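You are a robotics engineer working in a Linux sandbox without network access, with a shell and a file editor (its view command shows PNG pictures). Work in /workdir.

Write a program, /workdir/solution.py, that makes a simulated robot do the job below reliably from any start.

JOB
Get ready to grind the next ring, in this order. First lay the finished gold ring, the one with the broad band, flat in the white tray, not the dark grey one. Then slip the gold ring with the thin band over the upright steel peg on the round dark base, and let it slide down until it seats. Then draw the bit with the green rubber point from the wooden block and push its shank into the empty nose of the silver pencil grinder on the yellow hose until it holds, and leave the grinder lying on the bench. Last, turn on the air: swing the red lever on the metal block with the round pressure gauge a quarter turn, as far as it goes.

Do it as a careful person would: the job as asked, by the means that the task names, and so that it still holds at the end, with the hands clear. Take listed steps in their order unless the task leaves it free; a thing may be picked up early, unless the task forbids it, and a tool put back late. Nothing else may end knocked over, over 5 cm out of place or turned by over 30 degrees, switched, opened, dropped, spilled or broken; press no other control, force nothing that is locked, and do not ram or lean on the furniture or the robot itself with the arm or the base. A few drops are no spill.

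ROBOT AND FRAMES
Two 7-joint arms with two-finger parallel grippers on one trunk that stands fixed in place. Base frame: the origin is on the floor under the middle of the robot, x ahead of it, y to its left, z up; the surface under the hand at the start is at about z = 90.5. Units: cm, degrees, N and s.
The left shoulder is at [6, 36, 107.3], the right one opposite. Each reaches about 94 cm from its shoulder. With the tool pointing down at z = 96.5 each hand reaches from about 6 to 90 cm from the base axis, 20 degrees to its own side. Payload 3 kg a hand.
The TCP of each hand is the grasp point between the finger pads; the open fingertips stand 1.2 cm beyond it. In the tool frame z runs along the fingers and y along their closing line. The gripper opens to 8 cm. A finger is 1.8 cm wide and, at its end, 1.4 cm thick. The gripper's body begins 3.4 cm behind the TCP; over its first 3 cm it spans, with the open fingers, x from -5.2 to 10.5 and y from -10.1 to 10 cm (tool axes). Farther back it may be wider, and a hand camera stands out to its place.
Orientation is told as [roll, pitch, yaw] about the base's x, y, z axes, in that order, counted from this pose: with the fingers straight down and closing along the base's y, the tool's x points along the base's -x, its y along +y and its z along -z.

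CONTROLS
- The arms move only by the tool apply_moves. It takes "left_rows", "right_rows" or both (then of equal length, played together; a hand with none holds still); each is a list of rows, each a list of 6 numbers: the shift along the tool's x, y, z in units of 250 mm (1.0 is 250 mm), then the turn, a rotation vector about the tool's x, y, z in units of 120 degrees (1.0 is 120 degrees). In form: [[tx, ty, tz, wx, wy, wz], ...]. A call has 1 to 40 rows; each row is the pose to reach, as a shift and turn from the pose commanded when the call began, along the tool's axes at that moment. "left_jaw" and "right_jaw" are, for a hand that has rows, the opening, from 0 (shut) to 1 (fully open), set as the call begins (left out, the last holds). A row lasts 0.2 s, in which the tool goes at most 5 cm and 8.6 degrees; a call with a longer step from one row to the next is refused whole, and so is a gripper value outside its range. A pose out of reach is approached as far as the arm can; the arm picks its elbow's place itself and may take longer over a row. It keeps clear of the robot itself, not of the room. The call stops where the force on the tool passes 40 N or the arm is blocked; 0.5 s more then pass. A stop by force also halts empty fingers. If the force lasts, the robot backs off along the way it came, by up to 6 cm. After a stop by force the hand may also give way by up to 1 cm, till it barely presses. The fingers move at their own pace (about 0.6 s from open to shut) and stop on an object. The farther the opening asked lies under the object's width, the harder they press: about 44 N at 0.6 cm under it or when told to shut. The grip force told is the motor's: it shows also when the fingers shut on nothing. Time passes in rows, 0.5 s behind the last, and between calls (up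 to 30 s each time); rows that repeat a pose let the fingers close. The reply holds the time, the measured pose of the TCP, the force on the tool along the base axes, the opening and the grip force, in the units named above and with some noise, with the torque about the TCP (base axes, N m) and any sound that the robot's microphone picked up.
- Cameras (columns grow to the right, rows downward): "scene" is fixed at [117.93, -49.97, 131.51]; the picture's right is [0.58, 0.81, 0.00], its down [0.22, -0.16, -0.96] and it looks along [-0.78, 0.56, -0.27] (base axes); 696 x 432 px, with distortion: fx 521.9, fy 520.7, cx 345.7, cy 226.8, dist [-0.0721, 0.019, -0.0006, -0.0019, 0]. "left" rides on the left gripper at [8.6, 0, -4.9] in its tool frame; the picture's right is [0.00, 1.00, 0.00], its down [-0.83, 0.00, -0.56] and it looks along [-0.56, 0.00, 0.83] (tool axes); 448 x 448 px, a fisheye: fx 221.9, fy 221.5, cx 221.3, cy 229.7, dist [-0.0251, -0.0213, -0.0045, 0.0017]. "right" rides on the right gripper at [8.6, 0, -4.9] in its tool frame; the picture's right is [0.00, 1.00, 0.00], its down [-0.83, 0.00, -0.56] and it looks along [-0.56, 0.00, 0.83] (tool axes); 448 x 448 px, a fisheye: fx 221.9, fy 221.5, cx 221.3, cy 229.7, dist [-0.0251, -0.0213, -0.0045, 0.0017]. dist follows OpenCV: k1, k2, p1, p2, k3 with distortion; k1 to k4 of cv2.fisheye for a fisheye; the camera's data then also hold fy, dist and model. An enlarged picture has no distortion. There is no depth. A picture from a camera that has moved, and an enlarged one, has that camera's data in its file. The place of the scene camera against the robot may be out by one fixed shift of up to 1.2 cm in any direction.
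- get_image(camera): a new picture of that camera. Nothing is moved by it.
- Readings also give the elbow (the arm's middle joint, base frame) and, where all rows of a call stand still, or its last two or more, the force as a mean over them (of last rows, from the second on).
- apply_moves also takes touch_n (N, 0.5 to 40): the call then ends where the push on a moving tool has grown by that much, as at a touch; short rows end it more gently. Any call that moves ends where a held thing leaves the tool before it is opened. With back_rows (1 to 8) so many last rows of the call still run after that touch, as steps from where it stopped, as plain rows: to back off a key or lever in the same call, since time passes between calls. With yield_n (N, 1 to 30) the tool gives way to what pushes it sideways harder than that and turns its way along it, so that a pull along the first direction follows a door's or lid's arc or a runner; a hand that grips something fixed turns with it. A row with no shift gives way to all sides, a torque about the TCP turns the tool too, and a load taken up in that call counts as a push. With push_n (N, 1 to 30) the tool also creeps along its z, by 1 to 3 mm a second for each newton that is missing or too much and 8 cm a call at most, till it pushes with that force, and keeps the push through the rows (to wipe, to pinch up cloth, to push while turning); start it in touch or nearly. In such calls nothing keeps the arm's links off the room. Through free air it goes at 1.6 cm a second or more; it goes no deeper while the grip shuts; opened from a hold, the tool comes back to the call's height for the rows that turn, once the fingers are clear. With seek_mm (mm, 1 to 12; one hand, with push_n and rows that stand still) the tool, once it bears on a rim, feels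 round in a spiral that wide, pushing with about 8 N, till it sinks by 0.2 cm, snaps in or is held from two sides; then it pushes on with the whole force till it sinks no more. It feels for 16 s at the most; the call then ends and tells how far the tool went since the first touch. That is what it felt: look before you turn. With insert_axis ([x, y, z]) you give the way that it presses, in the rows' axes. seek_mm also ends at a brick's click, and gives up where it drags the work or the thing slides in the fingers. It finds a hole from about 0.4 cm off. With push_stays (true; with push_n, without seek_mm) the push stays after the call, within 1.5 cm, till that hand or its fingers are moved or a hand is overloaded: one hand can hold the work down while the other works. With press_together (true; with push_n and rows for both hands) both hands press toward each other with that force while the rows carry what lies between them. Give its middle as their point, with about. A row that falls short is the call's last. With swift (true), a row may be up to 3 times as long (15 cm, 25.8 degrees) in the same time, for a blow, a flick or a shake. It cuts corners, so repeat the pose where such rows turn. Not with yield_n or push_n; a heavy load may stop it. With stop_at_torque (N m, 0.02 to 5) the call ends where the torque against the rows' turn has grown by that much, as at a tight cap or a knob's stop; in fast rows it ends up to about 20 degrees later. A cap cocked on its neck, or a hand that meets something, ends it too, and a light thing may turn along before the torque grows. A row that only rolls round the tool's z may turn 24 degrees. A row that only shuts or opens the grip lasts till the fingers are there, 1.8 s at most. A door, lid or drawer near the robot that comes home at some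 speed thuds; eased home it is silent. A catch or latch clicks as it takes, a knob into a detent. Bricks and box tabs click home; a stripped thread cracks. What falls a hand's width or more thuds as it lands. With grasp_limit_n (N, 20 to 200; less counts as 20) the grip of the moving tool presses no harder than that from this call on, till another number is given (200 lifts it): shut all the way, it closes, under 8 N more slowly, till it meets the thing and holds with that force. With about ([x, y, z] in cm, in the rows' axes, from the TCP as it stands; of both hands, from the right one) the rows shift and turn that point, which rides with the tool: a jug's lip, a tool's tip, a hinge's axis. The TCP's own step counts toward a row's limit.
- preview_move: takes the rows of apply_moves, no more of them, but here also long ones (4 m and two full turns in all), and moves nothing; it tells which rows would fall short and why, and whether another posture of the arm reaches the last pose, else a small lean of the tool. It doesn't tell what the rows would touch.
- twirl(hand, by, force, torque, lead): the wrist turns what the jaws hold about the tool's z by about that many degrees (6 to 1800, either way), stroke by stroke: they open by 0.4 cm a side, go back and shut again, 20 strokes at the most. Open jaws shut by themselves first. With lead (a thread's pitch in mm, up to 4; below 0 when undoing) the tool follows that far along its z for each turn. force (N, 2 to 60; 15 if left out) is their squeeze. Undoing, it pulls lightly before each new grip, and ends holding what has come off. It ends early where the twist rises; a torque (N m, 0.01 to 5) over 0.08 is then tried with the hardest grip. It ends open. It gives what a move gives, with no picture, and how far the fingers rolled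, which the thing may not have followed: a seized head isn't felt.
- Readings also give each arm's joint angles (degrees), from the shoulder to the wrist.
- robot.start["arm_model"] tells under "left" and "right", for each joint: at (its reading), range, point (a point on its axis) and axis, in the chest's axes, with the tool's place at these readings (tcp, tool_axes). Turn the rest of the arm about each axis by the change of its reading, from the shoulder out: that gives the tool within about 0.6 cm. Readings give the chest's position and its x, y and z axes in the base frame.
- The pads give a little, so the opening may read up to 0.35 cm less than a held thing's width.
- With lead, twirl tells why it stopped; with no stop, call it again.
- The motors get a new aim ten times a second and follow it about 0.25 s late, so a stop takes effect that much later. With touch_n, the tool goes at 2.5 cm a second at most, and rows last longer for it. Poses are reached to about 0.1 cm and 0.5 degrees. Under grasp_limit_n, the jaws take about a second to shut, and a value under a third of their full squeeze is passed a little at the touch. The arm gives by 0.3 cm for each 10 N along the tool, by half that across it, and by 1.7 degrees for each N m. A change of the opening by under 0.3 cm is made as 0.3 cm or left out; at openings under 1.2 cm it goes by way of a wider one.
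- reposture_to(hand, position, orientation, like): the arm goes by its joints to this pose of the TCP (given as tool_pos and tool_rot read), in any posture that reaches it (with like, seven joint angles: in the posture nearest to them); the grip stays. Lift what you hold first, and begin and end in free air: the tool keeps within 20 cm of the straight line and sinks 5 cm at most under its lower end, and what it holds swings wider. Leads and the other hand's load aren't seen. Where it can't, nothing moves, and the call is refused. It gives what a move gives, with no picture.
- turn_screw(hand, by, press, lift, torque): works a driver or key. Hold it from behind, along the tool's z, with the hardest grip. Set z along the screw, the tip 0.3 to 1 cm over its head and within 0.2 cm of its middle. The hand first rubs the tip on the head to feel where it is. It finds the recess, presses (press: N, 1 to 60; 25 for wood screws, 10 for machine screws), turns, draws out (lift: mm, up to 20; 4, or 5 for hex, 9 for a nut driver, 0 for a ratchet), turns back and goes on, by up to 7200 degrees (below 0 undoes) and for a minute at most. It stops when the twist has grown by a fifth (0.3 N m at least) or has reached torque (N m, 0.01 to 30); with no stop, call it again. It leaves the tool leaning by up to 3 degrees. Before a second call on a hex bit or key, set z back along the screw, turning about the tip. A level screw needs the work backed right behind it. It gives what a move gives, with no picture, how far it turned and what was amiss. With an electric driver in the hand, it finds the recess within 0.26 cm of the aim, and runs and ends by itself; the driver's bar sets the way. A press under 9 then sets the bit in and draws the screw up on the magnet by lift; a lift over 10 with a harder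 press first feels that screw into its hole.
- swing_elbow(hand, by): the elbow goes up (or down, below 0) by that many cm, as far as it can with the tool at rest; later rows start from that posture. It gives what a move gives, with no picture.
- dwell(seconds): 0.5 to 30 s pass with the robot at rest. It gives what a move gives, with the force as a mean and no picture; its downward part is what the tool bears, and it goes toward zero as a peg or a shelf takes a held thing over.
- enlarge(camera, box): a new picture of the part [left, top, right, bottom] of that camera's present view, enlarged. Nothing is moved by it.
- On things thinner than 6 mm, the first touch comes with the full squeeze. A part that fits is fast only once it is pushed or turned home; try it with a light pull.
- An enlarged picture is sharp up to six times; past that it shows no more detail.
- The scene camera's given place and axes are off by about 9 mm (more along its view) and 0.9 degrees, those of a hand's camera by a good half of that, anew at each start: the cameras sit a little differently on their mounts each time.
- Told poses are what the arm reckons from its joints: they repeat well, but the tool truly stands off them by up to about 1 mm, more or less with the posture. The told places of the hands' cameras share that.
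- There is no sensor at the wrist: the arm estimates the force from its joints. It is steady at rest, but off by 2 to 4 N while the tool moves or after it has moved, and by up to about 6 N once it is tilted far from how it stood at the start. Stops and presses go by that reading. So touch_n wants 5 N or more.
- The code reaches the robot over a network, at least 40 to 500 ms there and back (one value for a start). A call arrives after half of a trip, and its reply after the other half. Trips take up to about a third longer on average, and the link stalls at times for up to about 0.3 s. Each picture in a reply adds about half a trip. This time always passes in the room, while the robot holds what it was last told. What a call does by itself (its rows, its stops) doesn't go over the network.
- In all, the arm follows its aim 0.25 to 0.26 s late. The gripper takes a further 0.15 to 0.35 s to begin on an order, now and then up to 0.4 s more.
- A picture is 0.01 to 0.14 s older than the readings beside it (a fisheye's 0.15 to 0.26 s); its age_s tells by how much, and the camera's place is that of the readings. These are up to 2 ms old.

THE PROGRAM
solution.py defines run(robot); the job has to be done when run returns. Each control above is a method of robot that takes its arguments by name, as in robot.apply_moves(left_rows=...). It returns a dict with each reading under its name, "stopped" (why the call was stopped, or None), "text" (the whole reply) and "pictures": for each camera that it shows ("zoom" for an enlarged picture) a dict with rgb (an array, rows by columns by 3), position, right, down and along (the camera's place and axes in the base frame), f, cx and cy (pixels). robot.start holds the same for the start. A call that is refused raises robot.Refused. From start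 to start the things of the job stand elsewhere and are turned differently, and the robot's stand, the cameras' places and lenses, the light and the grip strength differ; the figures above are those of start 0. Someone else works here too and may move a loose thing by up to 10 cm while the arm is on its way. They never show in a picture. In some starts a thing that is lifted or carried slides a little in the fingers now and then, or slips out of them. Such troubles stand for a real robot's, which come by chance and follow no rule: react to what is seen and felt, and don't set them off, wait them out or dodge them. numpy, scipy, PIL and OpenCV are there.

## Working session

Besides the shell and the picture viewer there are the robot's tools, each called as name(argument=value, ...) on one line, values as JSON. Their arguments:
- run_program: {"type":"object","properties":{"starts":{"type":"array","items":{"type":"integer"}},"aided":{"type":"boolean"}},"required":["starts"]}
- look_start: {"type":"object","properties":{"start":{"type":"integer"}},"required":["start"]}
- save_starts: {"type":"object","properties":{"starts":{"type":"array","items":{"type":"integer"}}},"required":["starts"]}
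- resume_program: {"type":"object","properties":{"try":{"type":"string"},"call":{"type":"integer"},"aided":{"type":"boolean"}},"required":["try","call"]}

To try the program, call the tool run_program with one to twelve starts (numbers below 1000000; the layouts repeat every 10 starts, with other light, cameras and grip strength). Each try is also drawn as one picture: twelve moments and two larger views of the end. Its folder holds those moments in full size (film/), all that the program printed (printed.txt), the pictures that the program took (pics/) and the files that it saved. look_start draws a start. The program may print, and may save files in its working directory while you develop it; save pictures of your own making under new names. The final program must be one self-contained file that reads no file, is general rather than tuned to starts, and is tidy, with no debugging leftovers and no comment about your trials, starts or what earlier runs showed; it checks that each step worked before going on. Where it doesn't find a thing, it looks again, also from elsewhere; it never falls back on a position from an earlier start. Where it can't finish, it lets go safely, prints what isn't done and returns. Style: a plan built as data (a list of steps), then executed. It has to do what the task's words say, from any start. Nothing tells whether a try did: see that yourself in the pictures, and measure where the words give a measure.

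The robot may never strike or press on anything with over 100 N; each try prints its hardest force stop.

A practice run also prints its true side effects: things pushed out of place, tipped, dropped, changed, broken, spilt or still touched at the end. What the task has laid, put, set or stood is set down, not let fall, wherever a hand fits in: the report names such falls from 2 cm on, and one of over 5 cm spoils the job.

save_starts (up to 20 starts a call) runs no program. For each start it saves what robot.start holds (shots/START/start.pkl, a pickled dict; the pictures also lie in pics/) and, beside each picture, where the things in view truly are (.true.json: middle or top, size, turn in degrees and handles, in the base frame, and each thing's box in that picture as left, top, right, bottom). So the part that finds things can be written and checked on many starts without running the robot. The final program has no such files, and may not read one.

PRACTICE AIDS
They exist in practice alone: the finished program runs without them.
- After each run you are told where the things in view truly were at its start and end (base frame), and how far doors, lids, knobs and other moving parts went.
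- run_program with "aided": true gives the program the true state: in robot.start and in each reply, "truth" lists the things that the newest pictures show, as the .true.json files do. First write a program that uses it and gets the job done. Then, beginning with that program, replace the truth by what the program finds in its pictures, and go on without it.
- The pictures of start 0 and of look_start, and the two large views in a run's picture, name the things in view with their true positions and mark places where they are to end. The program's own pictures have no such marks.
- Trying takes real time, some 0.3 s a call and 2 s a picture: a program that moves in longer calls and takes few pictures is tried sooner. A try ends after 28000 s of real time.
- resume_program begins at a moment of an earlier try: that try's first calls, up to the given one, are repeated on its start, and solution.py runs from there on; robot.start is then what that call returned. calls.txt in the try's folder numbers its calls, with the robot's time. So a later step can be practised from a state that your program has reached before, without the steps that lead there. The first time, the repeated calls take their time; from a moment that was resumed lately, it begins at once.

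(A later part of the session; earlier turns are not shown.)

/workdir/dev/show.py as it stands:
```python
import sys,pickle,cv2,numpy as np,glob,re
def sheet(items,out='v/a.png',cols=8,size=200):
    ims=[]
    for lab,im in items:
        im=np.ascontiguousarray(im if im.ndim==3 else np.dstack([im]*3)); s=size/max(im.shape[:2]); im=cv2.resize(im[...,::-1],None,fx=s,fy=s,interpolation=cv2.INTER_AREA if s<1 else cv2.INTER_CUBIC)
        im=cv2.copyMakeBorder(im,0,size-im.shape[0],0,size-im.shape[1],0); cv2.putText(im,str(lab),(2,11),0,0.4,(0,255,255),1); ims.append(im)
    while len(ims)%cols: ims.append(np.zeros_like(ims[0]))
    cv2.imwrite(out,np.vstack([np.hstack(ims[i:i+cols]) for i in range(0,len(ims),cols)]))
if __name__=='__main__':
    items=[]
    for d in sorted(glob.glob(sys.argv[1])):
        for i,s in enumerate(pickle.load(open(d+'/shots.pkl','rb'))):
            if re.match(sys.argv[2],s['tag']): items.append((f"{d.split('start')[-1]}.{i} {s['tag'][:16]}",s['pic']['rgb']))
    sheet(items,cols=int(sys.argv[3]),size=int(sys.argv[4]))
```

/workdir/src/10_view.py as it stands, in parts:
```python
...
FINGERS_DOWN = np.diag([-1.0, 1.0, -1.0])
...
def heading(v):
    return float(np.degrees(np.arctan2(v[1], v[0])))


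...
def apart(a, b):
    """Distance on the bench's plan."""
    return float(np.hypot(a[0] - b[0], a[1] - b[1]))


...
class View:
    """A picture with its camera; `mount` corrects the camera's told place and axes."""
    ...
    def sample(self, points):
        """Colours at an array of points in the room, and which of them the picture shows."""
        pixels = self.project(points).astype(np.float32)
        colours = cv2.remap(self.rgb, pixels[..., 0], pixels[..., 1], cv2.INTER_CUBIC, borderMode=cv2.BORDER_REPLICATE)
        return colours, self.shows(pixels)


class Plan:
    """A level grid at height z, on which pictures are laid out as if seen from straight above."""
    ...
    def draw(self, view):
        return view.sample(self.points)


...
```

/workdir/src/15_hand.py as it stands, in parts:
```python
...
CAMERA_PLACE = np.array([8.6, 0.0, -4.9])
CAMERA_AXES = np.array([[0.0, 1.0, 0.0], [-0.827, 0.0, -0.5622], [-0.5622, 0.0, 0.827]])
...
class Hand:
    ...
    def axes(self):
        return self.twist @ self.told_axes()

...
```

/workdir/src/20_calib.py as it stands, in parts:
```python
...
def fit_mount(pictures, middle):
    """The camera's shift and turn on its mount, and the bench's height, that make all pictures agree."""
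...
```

View /workdir/v/a.png

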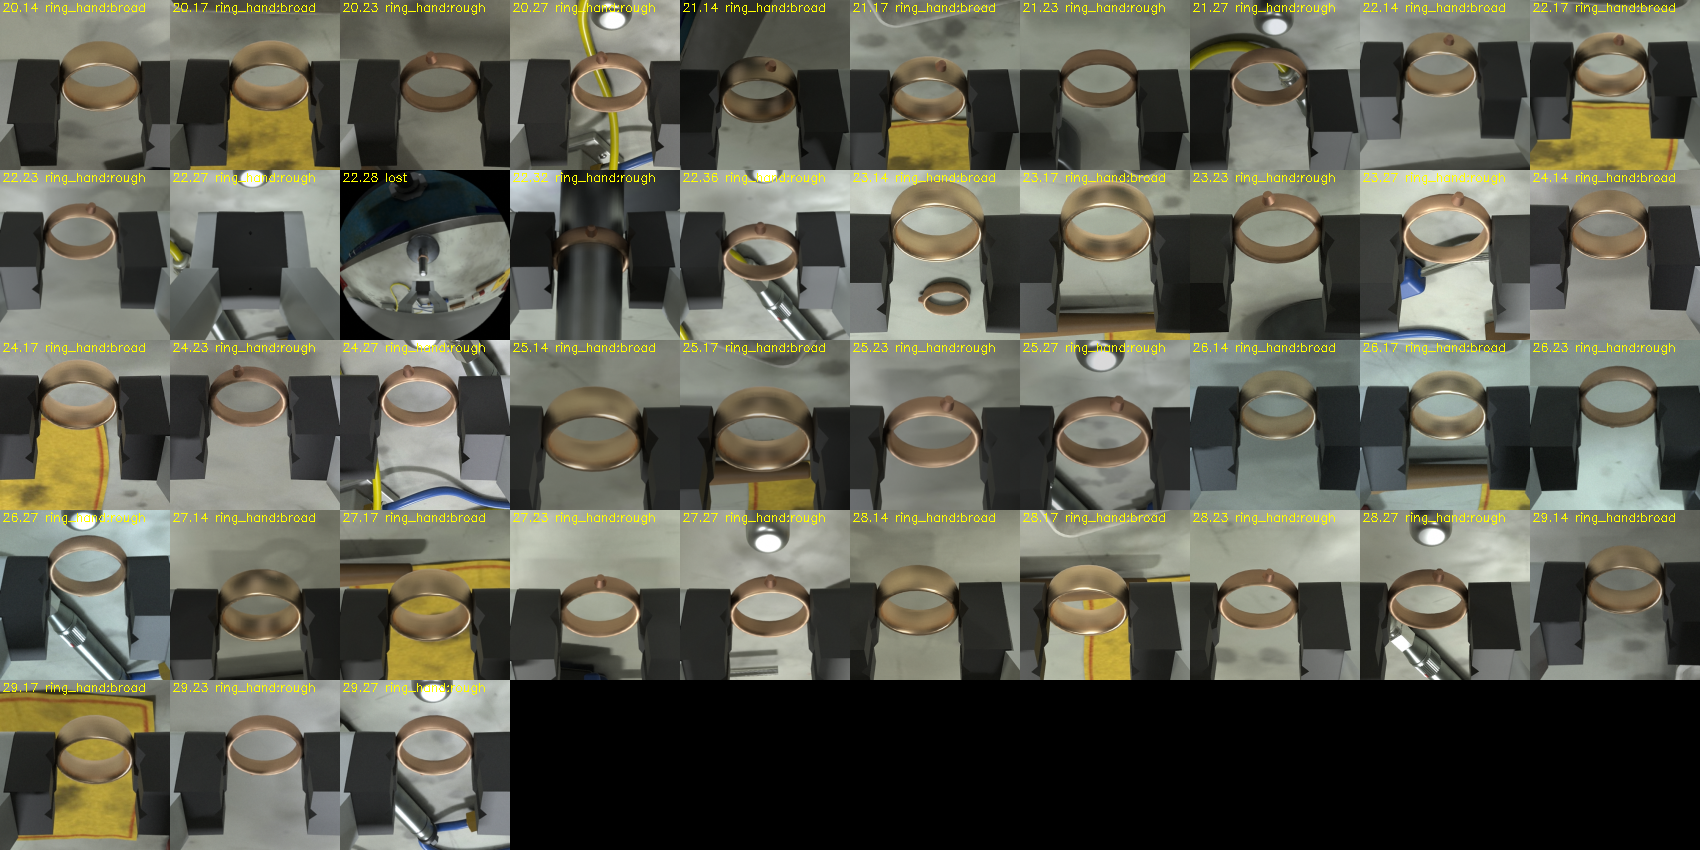

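```bash
cd /workdir; cat > dev/env.py <<'E'
import glob,pickle,sys,time,json
for f in sorted(glob.glob('/workdir/src/[0-8]*.py')): exec(compile(open(f).read(),f,'exec'))
sys.path.insert(0,'/workdir/dev'); from show import sheet
np.set_printoptions(suppress=True,precision=2,linewidth=200)
E
python3 - <<'E'
exec(open('dev/env.py').read())
for s in range(0,20,2):
    st=pickle.load(open(f'shots/{s}/start.pkl','rb')); o=[]
    for h in('left','right'):
        p=st['pictures'][h]; A=Rotation.from_euler('xyz',st[h+'_tool_rot'],degrees=True).as_matrix()@FINGERS_DOWN
        v=View(p); o+=[(v.eye-st[h+'_tool_pos'])@A, Rotation.from_matrix((v.axes@A)@CAMERA_AXES.T).as_rotvec(degrees=True),round(p['f'],1)]
    print(s,*o)
import re
for s in (23,25):
    d=f'runs/014_start{s}'; sh=pickle.load(open(d+'/shots.pkl','rb')); k=0; last={}
    for line in open(d+'/dbg.txt'):
        m=re.match(r"\d+ apply_moves \{.*'(left|right)_rows'.*?\} (\[.*?\]) (\[.*?\])",line)
        if m: last[m[1]]=(eval(m[2]),eval(m[3]))
        elif 'get_image' in line or 'enlarge' in line:
            x=sh[k]; k+=1; p,r=last[x['side']]; A=Rotation.from_euler('xyz',r,degrees=True).as_matrix()@FINGERS_DOWN; v=View(x['pic'])
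            if k%5==0: print(s,x['tag'][:10],x['side'],(v.eye-p)@A,Rotation.from_matrix((v.axes@A)@CAMERA_AXES.T).as_rotvec(degrees=True),x['pic'].get('age_s'),round(x['pic']['f']))
E
```

```text
0 [ 8.64 -0.09 -4.89] [-0.01  0.03  0.1 ] 221.9 [ 8.54  0.03 -4.98] [-0.03  0.06  0.06] 221.9
2 [ 8.5   0.04 -4.89] [ 0.02 -0.03  0.05] 221.9 [ 8.63  0.01 -4.99] [-0.01 -0.05  0.06] 221.9
4 [ 8.7   0.05 -4.88] [0.03 0.13 0.07] 221.9 [ 8.6  -0.02 -4.99] [-0.07  0.06  0.1 ] 221.9
6 [ 8.69 -0.02 -4.89] [-0.03  0.03 -0.05] 221.9 [ 8.62 -0.01 -4.97] [-0.02 -0.01 -0.04] 221.9
8 [ 8.54  0.05 -4.9 ] [0.07 0.03 0.03] 221.9 [ 8.64 -0.02 -4.98] [0.08 0.02 0.08] 221.9
10 [ 8.58  0.06 -4.87] [0.11 0.01 0.  ] 221.9 [ 8.63  0.02 -4.96] [ 0.1   0.04 -0.02] 221.9
12 [ 8.63 -0.1  -4.9 ] [-0.06  0.02 -0.02] 221.9 [ 8.58  0.02 -5.02] [-0.07  0.06 -0.01] 221.9
14 [ 8.66  0.07 -4.9 ] [-0.01 -0.06  0.04] 221.9 [ 8.62 -0.03 -4.98] [ 0.   -0.06  0.07] 221.9
16 [ 8.58 -0.1  -4.88] [-0.01  0.03  0.07] 221.9 [ 8.33  0.02 -4.61] [-0.05  0.06  0.02] 221.9
18 [ 8.56  0.06 -4.89] [ 0.05 -0.   -0.05] 221.9 [ 8.62  0.01 -4.98] [ 0.01  0.01 -0.02] 221.9
23 cal left [ 9.18  0.03 -4.64] [0.04 0.02 0.01] 0.239 310
23 cal left [ 9.03  0.07 -4.67] [ 0.06  0.02 -0.05] 0.254 310
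23 ring_hand: left [ 9.07  0.1  -4.66] [ 0.01  0.05 -0.03] 0.225 1057
23 ring_tray left [ 8.97  0.09 -4.64] [-0.04  0.1  -0.01] 0.254 1611
23 peg left [ 8.94  0.12 -4.62] [-0.01  0.05  0.03] 0.237 565
23 ring_peg left [ 9.06  0.07 -4.62] [0.03 0.02 0.01] 0.245 1569
23 bit_fish left [ 9.06  0.09 -4.66] [0.03 0.07 0.08] 0.253 222
23 survey right [ 8.62 -0.05 -5.02] [0.02 0.02 0.01] 0.217 222
23 cal right [ 8.6  -0.05 -5.  ] [-0.02  0.04 -0.  ] 0.204 310
23 grinder_fi right [ 8.65 -0.04 -4.95] [-0.   -0.    0.08] 0.194 222
23 grinder_ha right [ 8.56 -0.   -4.98] [-0.11 -0.   -0.01] 0.199 104
23 bit_hand left [ 8.98  0.04 -4.73] [0.03 0.05 0.02] 0.254 657
23 nose left [ 9.    0.05 -4.74] [-0.03  0.03  0.06] 0.234 1148
23 lever right [ 8.62 -0.01 -5.  ] [0.02 0.1  0.02] 0.212 975
23 lever_done right [ 8.56 -0.06 -5.01] [0.03 0.08 0.03] 0.213 1006
25 cal left [ 8.53 -0.01 -4.92] [ 0.07  0.05 -0.03] 0.257 310
25 cal left [ 8.57 -0.11 -4.86] [ 0.08  0.08 -0.09] 0.239 310
25 ring_hand: left [ 8.64 -0.08 -4.87] [ 0.06  0.02 -0.02] 0.244 1057
25 ring_tray left [ 8.56 -0.1  -4.88] [-0.    0.01 -0.08] 0.256 1611
25 peg left [ 8.62 -0.09 -4.91] [ 0.05  0.13 -0.07] 0.245 565
25 ring_peg left [ 8.54 -0.06 -4.92] [ 0.02  0.04 -0.03] 0.248 1569
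25 bit_fish left [ 8.54 -0.1  -4.92] [0.09 0.03 0.  ] 0.252 222
25 survey right [ 8.61  0.03 -4.97] [ 0.07  0.05 -0.07] 0.19 222
25 cal right [ 8.55  0.05 -4.94] [ 0.    0.13 -0.04] 0.198 310
25 grinder_fi right [ 8.61  0.04 -4.99] [ 0.04  0.02 -0.01] 0.199 222
25 grinder_ha right [ 8.54 -0.02 -4.92] [-0.1   0.11 -0.01] 0.2 104
25 bit_hand left [ 8.57 -0.03 -4.8 ] [ 0.    0.09 -0.04] 0.234 657
25 nose left [ 8.6  -0.05 -4.83] [-0.02  0.02 -0.03] 0.238 1146
25 lever right [ 8.61  0.06 -4.97] [0.04 0.05 0.03] 0.201 972
25 lever_done right [ 8.59  0.04 -4.96] [ 0.    0.13 -0.1 ] 0.199 1006
```

```bash
cd /workdir; python3 - <<'E'
exec(open('dev/env.py').read())
import re
np.set_printoptions(precision=2)
def pairs(d):
    sh=pickle.load(open(d+'/shots.pkl','rb')); k=0; last={}
    for line in open(d+'/dbg.txt'):
        m=re.match(r"\d+ apply_moves \{.*'(left|right)_rows'.*?\} (\[.*?\]) (\[.*?\])",line)
        if m: last[m[1]]=(eval(m[2]),eval(m[3]))
        elif 'get_image' in line or 'enlarge' in line:
            x=sh[k]; k+=1; p,r=last[x['side']]; yield x,np.array(p),Rotation.from_euler('xyz',r,degrees=True).as_matrix()@FINGERS_DOWN
for s in (25,):
  for x,p,A in list(pairs(f'runs/014_start{s}'))[:31]:
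    v=View(x['pic']); print(x['tag'][:8],(v.eye-p)@A,v.eye-p-A@CAMERA_PLACE,round(heading(-A[:,0])),p)
# scatter of held things in the two frames
a=[];b=[]
for d in sorted(glob.glob('runs/01[34]*')):
    g={}
    for x,p,A in pairs(d):
        t={q['name']:q for q in x['truth'] if 'centre' in q}
        n=x['tag'].split(':')[1] if x['tag'].startswith('ring_hand') else 'green rubber point' if x['tag']=='bit_hand' else None
        if n in t and x['width']>.3:
            v=View(x['pic']); c=np.array(t[n]['centre']); g.setdefault(n,[]).append(((c-p)@A,(c-v.eye)@v.axes.T@CAMERA_AXES))
    for n,l in g.items():
        l=np.array(l[:2] if 'ring' in n else l); a+=list(l[:,0]-l[:,0].mean(0)); b+=list(l[:,1]-l[:,1].mean(0))
print(np.std(a,0).round(3).tolist(),np.std(b,0).round(3).tolist())
E
```

```text
survey [ 8.56 -0.09 -4.9 ] [ 0.04 -0.09 -0.  ] 0 [ 43.83  44.06 116.  ]
survey [ 8.58 -0.02 -4.91] [ 0.02 -0.02  0.  ] 0 [ 44.02  20.07 115.95]
survey [ 8.56 -0.05 -4.94] [ 0.05 -0.05  0.03] 0 [ 43.97  -1.94 115.92]
survey [ 8.56 -0.1  -4.9 ] [ 0.04 -0.1   0.  ] 0 [ 63.92  12.19 116.03]
cal [ 8.53 -0.01 -4.92] [ 0.01 -0.07  0.01] -70 [ 53.25  21.96 107.15]
cal [ 8.56 -0.03 -4.92] [ 0.02 -0.05 -0.  ] -30 [ 59.56  16.85 103.89]
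cal [ 8.56 -0.08 -4.92] [ 0.04 -0.08 -0.01] 0 [ 52.98  13.51 106.95]
cal [ 8.58 -0.11 -4.92] [ 0.02 -0.11  0.01] 0 [ 54.83  20.07 115.01]
cal [ 8.55 -0.07 -4.9 ] [ 0.05 -0.07  0.01] 0 [ 47.3   19.99 107.87]
cal [ 8.57 -0.11 -4.86] [ 0.03 -0.11  0.  ] 0 [ 52.97  26.74 106.94]
cal [ 8.64 -0.04 -4.88] [ 0.03 -0.06 -0.02] 70 [ 53.26  18.23 107.15]
ring_hi: [ 8.57 -0.06 -4.9 ] [ 0.03 -0.06 -0.  ] 0 [ 57.76  10.71 101.95]
ring_fis [ 8.57 -0.06 -4.91] [ 0.03 -0.06  0.01] 0 [ 57.76  10.71 101.95]
ring_lo: [ 8.64 -0.08 -4.9 ] [ 0.04 -0.08 -0.  ] 50 [57.75 10.82 94.95]
ring_han [ 8.64 -0.08 -4.87] [ 0.03 -0.09 -0.03] 50 [57.74 10.82 94.99]
tray [ 8.58 -0.07 -4.89] [ 0.02 -0.07 -0.01] 0 [ 47.84  37.87 102.  ]
tray_fis [ 8.57 -0.09 -4.88] [ 0.03 -0.09 -0.02] 0 [ 47.84  37.87 102.  ]
ring_han [ 8.57 -0.09 -4.88] [ 0.03 -0.09 -0.02] 0 [ 47.84  37.87 102.  ]
tray [ 8.56 -0.1  -4.89] [ 0.04 -0.1  -0.01] 0 [ 47.83  37.94 102.04]
ring_tra [ 8.56 -0.1  -4.88] [ 0.04 -0.1  -0.02] 0 [ 47.83  37.94 102.04]
ring_hi: [ 8.59 -0.07 -4.9 ] [ 0.01 -0.07  0.  ] 0 [ 48.42  21.58 102.02]
ring_fis [ 8.58 -0.05 -4.91] [ 0.02 -0.05  0.01] 0 [ 48.42  21.58 102.02]
ring_lo: [ 8.54 -0.09 -4.89] [ 0.04 -0.1  -0.01] -10 [48.45 21.58 94.93]
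ring_han [ 8.54 -0.06 -4.88] [ 0.05 -0.07 -0.02] -10 [48.45 21.56 95.02]
peg [ 8.62 -0.09 -4.91] [ 0.04 -0.08  0.01] 40 [ 45.52   8.52 102.03]
peg_fish [ 8.62 -0.08 -4.9 ] [ 0.04 -0.07 -0.  ] 40 [ 45.52   8.52 102.03]
peg [ 8.51 -0.06 -4.91] [ 0.05 -0.1   0.01] -30 [ 45.6    8.55 101.98]
ring_han [ 8.51 -0.06 -4.91] [ 0.05 -0.1   0.01] -30 [ 45.6    8.55 101.98]
ring_peg [ 8.55 -0.03 -4.88] [ 0.03 -0.05 -0.02] -30 [ 45.52   8.39 100.78]
ring_peg [ 8.54 -0.06 -4.92] [ 0.02 -0.09  0.02] -30 [ 45.5    8.47 101.48]
peg [ 8.54 -0.06 -4.93] [ 0.02 -0.09  0.03] -30 [ 45.5    8.47 101.48]
[0.038, 0.036, 0.075] [0.051, 0.038, 0.08]
```

```bash
cd /workdir
python3 - <<'E'
exec(open('dev/env.py').read())
for d in sorted(glob.glob('runs/01[34]*')):
    first={}
    for i,x in enumerate(pickle.load(open(d+'/shots.pkl','rb'))):
        for q in x['truth']:
            if 'centre' in q and 'hose' not in q['name']:
                if 'ring_hand' in x['tag'] and q['name'] in x['tag']: first[q['name']]=None
                f=first.setdefault(q['name'],q['centre'])
                if f is not None and apart(f,q['centre'])>.6 and not any(k in q['name'] for k in('grinder','collar','green','cock')): print(d,i,x['tag'],q['name'],f,q['centre']); first[q['name']]=None
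E
python3 dev/show.py 'runs/014_start2[1367]' 'survey' 5 330
```

```text
(no output)
```

View /workdir/v/a.png

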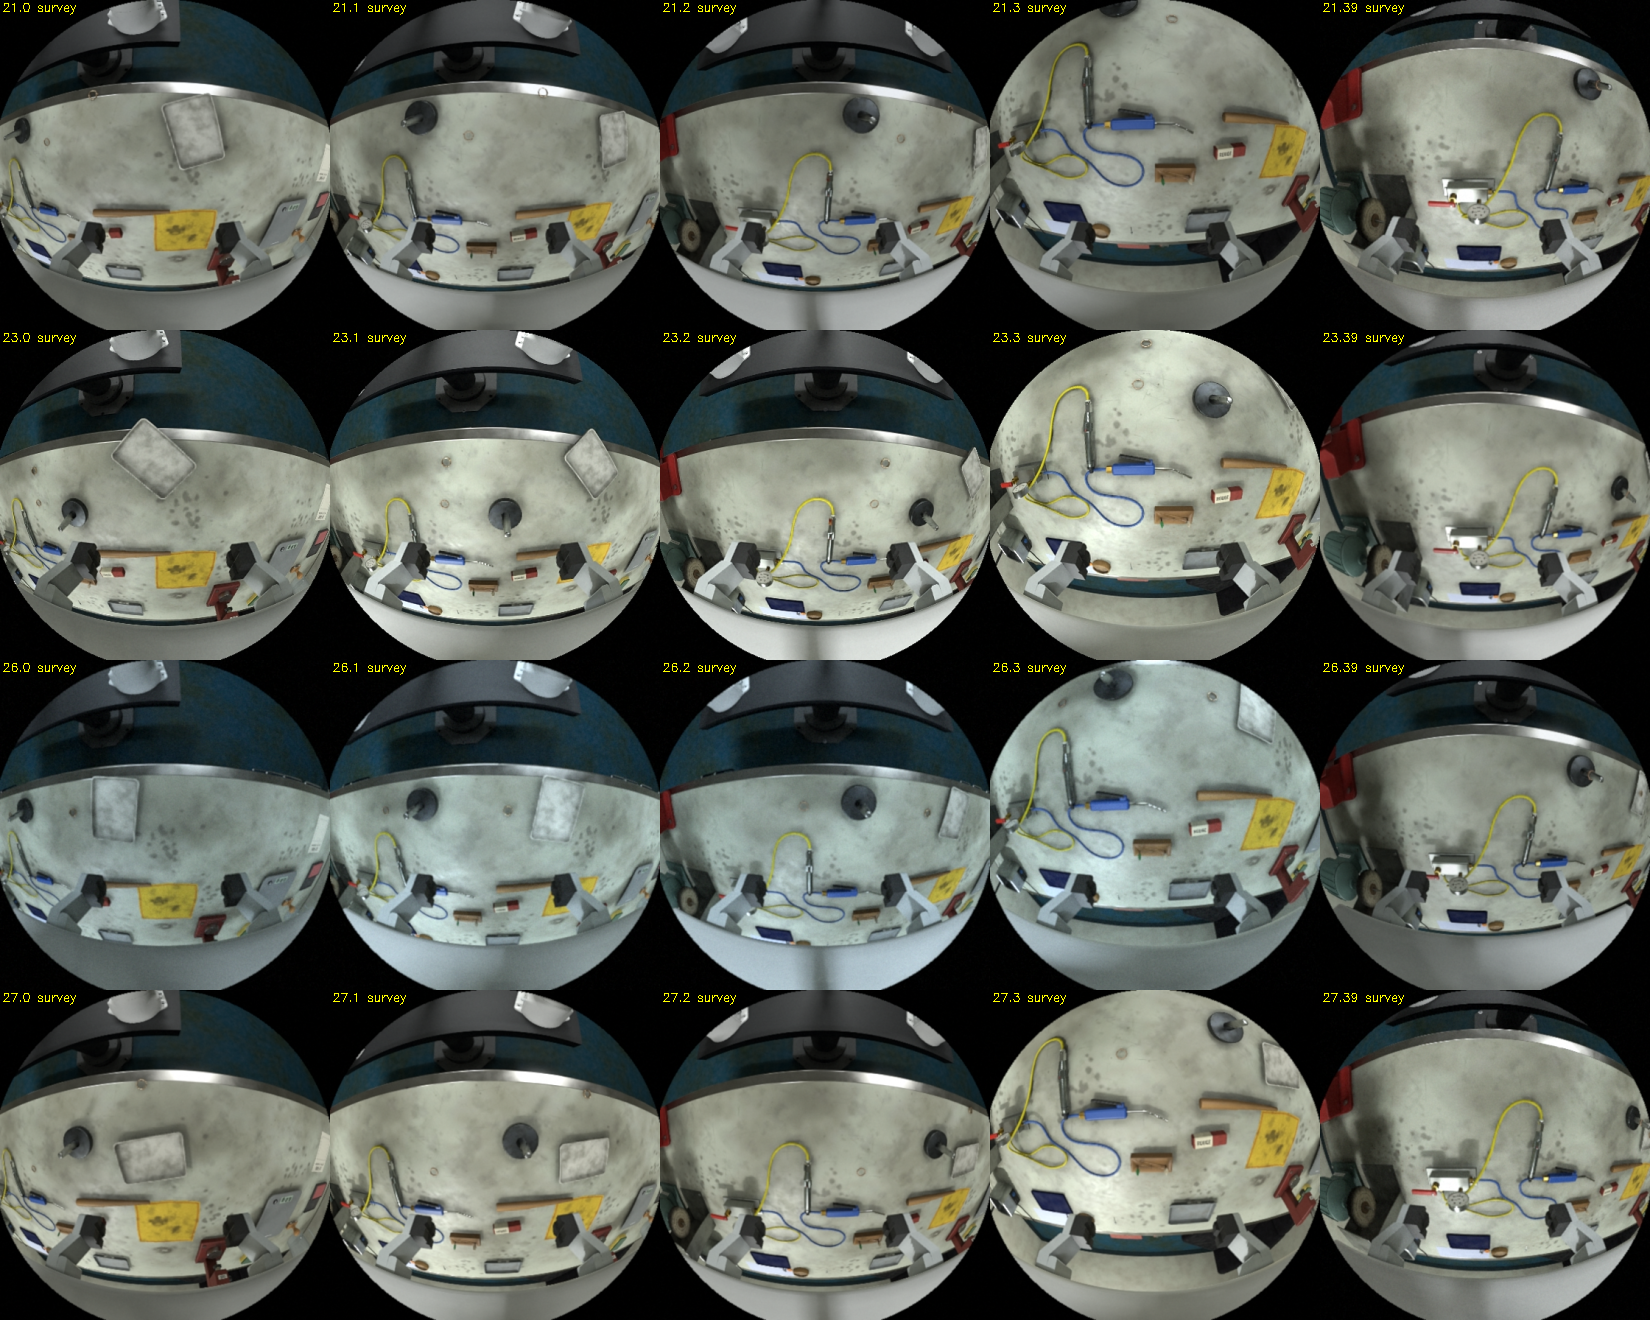

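```bash
cd /workdir; cat >> dev/env.py <<'E'
import os
def load(pattern='runs/01[34]*'):
    out={}
    for d in sorted(glob.glob(pattern)):
        if not os.path.exists(d+'/shots.pkl'): continue
        sh=pickle.load(open(d+'/shots.pkl','rb')); s=int(d.split('start')[-1])
        cal=pickle.load(open(d+'/cal.pkl','rb')) if os.path.exists(d+'/cal.pkl') else {}
        for i,x in enumerate(sh):
            x['id']=f'{s}.{i}'; x['T']={q['name']+('.top' if 'top' in q else ''):q for q in x['truth'] or []}
            x['view']=View(x['pic'],cal[x['side']][0] if x['side'] in cal else None); x['dir']=d
        out[s]=sh
    return out
E
cat > dev/t_cal2.py <<'E'
exec(open('dev/env.py').read())
D=load()
for s,sh in D.items():
    cal={}
    for h,c in(('left',[54,20]),('right',[52,-16])):
        t=time.time(); r=fit_mount([x['pic'] for x in sh if x['tag']=='cal' and x['side']==h],c); cal[h]=r
        print(s,h,r[0],round(r[1],2),round(r[2],3),round(time.time()-t,1))
    pickle.dump(cal,open(sh[0]['dir']+'/cal.pkl','wb'))
E
python3 dev/t_cal2.py
```

```text
20 left [-0.28  0.01 -0.21 -0.06  0.3   0.03] 90.59 0.026 1.8
20 right [ 0.13  0.02 -0.56  0.06 -0.26  0.09] 90.66 0.025 1.8
21 left [ 0.06 -0.42 -0.48  0.15 -0.62  0.06] 90.53 0.025 1.8
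21 right [ 0.23  0.13  0.51 -0.12 -0.12  0.31] 90.63 0.021 1.9
22 left [ 0.09  0.14 -0.72 -0.08 -0.31 -0.12] 90.52 0.028 1.8
22 right [ 0.08 -0.01  0.5   0.12 -0.19 -0.3 ] 90.6 0.021 1.6
23 left [-0.07  1.1   0.84 -0.26 -0.16  0.27] 90.38 0.026 1.8
23 right [ 0.32 -0.37  0.23  0.4   0.2  -0.19] 90.54 0.03 1.8
24 left [ 0.15  0.48 -0.26  0.2  -0.09  0.31] 90.56 0.018 1.7
24 right [-0.03 -0.07  1.54  0.08 -0.55  0.43] 90.52 0.031 1.8
25 left [ 0.01  0.44  1.77 -0.14 -0.28  0.69] 90.49 0.022 1.7
25 right [-0.5   0.11  0.44  0.5  -0.04  0.33] 90.54 0.02 1.8
26 left [ 0.03  0.27 -0.08 -0.23  0.12 -0.28] 90.48 0.027 1.7
26 right [-0.03  0.24 -1.03  0.34 -0.05  0.13] 90.59 0.021 1.8
27 left [-0.16 -0.28  0.19 -0.2  -0.64 -0.16] 90.51 0.024 1.9
27 right [-0.2   0.25 -0.15  0.14  0.35 -0.43] 90.64 0.027 1.9
28 left [ 0.42 -0.29  0.05  0.03 -0.07 -0.3 ] 90.54 0.022 1.8
28 right [-0.03  0.67  1.23  0.02  0.04 -0.01] 90.62 0.022 1.9
29 left [-0.18  0.07 -0.16 -0.42  0.14  0.15] 90.51 0.037 1.8
29 right [ 0.1   0.06  0.54  0.3   0.42 -0.11] 90.67 0.03 1.8
```

```bash
cd /workdir; python3 - <<'E'
exec(open('dev/env.py').read())
D=load()
np.set_printoptions(precision=2)
def lc(c): c=np.log(c.astype(float)+6); return np.stack([c[...,0]-c[...,1],c[...,1]-c[...,2],c.mean(-1)],-1)
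for s,sh in D.items():
    W={}
    for h,c in(('left',[54,20]),('right',[52,-16])):
        P=Plan(c,8,.5,90.5); m=[np.median(lc(P.draw(x['view'])[0]).reshape(-1,3),0) for x in sh if x['tag']=='cal' and x['side']==h]; W[h]=np.median(m,0)
        if h=='left': sd=np.std(m,0)
    o={}
    a=np.linspace(0,6.28,60)
    for x in sh:
        v=x['view']; T=x['T']; P=None
        if x['tag'].startswith(('ring_hi','ring_lo')):
            n=x['tag'].split(':')[1]; P=np.array(T[n]['centre'])+.88*np.stack([np.cos(a),np.sin(a),0*a],-1); k=n[:5]+x['tag'][5:7]
        elif x['tag']=='bit': P=np.array(T['green rubber point']['centre'])+np.outer(np.linspace(.7,1.5,20),[.07,0,1]); k='green'
        elif x['tag']=='lever': P=np.array(T['red air cock']['pivot'])+[0,0,1.4]+np.outer(np.linspace(1,4,20),[0,-1,0]); k='red'
        if P is not None: o.setdefault(k,[]).append(lc(v.sample(P[None])[0][0])-W[x['side']])
    print(s,W['left'],sd,W['right'],*[f'{k}{np.median(np.concatenate(v),0)}' for k,v in o.items()])
E
python3 dev/show.py 'runs/014_start2[1-6]' 'ring_(hi|lo|tray|peg$)' 9 190
```

```text
20 [0.   0.1  4.98] [0.   0.   0.06] [-0.01  0.12  4.95] broadhi[ 0.    0.02 -0.07] broadlo[ 0.13  0.22 -0.3 ] roughhi[ 0.01  0.02 -0.08] roughlo[ 0.02  0.04 -0.88] green[-0.73  0.42 -0.9 ] red[ 1.06  0.01 -0.57]
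21 [-0.02  0.09  4.94] [0.   0.   0.05] [-0.02  0.1   5.03] broadhi[ 0.17  0.19 -0.55] broadlo[ 0.19  0.21 -0.59] roughhi[ 0.15  0.09 -0.12] roughlo[ 0.21  0.16 -0.39] green[-0.75  0.44 -1.18] red[ 1.05  0.01 -0.53]
22 [-0.03  0.07  5.08] [0.   0.   0.05] [0.   0.11 5.02] broadhi[ 0.12  0.12 -0.47] broadlo[ 0.15  0.22 -0.61] roughhi[ 0.16  0.07 -0.55] roughlo[ 0.21  0.16 -0.69] green[-0.74  0.44 -1.25] red[ 0.99 -0.01 -0.45]
23 [-0.03  0.09  5.15] [0.   0.   0.03] [-0.02  0.09  5.16] broadhi[ 0.14  0.13 -0.19] broadlo[ 0.18  0.22 -0.53] roughhi[ 0.04  0.04 -0.11] roughlo[ 0.22  0.21 -0.53] green[-0.72  0.42 -1.07] red[ 1.07  0.02 -0.69]
24 [-0.01  0.05  5.13] [0.   0.   0.04] [0.01 0.11 4.94] broadhi[ 0.15  0.2  -0.29] broadlo[ 0.16  0.23 -0.53] roughhi[ 0.1   0.06 -0.57] roughlo[ 0.21  0.19 -1.08] green[-0.73  0.43 -1.16] red[ 0.97 -0.01 -0.48]
25 [-0.02  0.08  4.95] [0.   0.   0.05] [-0.05  0.09  5.05] broadhi[ 0.14  0.2  -0.31] broadlo[ 0.15  0.22 -0.38] roughhi[ 0.1   0.06 -0.45] roughlo[ 0.2   0.14 -0.52] green[-0.75  0.45 -1.17] red[ 0.97 -0.   -0.51]
26 [-0.1   0.04  5.08] [0.   0.   0.04] [-0.04  0.08  4.99] broadhi[ 0.15  0.18 -0.33] broadlo[ 0.15  0.21 -0.47] roughhi[ 0.08  0.05 -0.36] roughlo[ 0.06  0.06 -0.41] green[-0.72  0.44 -1.22] red[ 1.02  0.01 -0.63]
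27 [-0.01  0.11  4.98] [0.   0.   0.04] [-0.03  0.1   4.98] broadhi[ 0.15  0.17 -0.29] broadlo[ 0.16  0.21 -0.64] roughhi[ 0.19  0.15 -0.31] roughlo[ 0.21  0.21 -0.49] green[-0.73  0.44 -1.08] red[ 1.03  0.   -0.47]
28 [-0.01  0.11  5.09] [0.   0.   0.03] [0.   0.1  5.18] broadhi[ 0.16  0.21 -0.32] broadlo[ 0.16  0.23 -0.56] roughhi[ 0.21  0.2  -0.48] roughlo[ 0.21  0.22 -0.65] green[-0.72  0.44 -1.13] red[ 0.97 -0.01 -0.51]
29 [-0.02  0.06  5.02] [0.   0.   0.02] [-0.05  0.06  5.04] broadhi[ 0.17  0.2  -0.41] broadlo[ 0.17  0.23 -0.56] roughhi[ 0.18  0.11 -0.28] roughlo[ 0.17  0.1  -0.05] green[-0.73  0.43 -1.17] red[ 1.06  0.02 -0.51]
```

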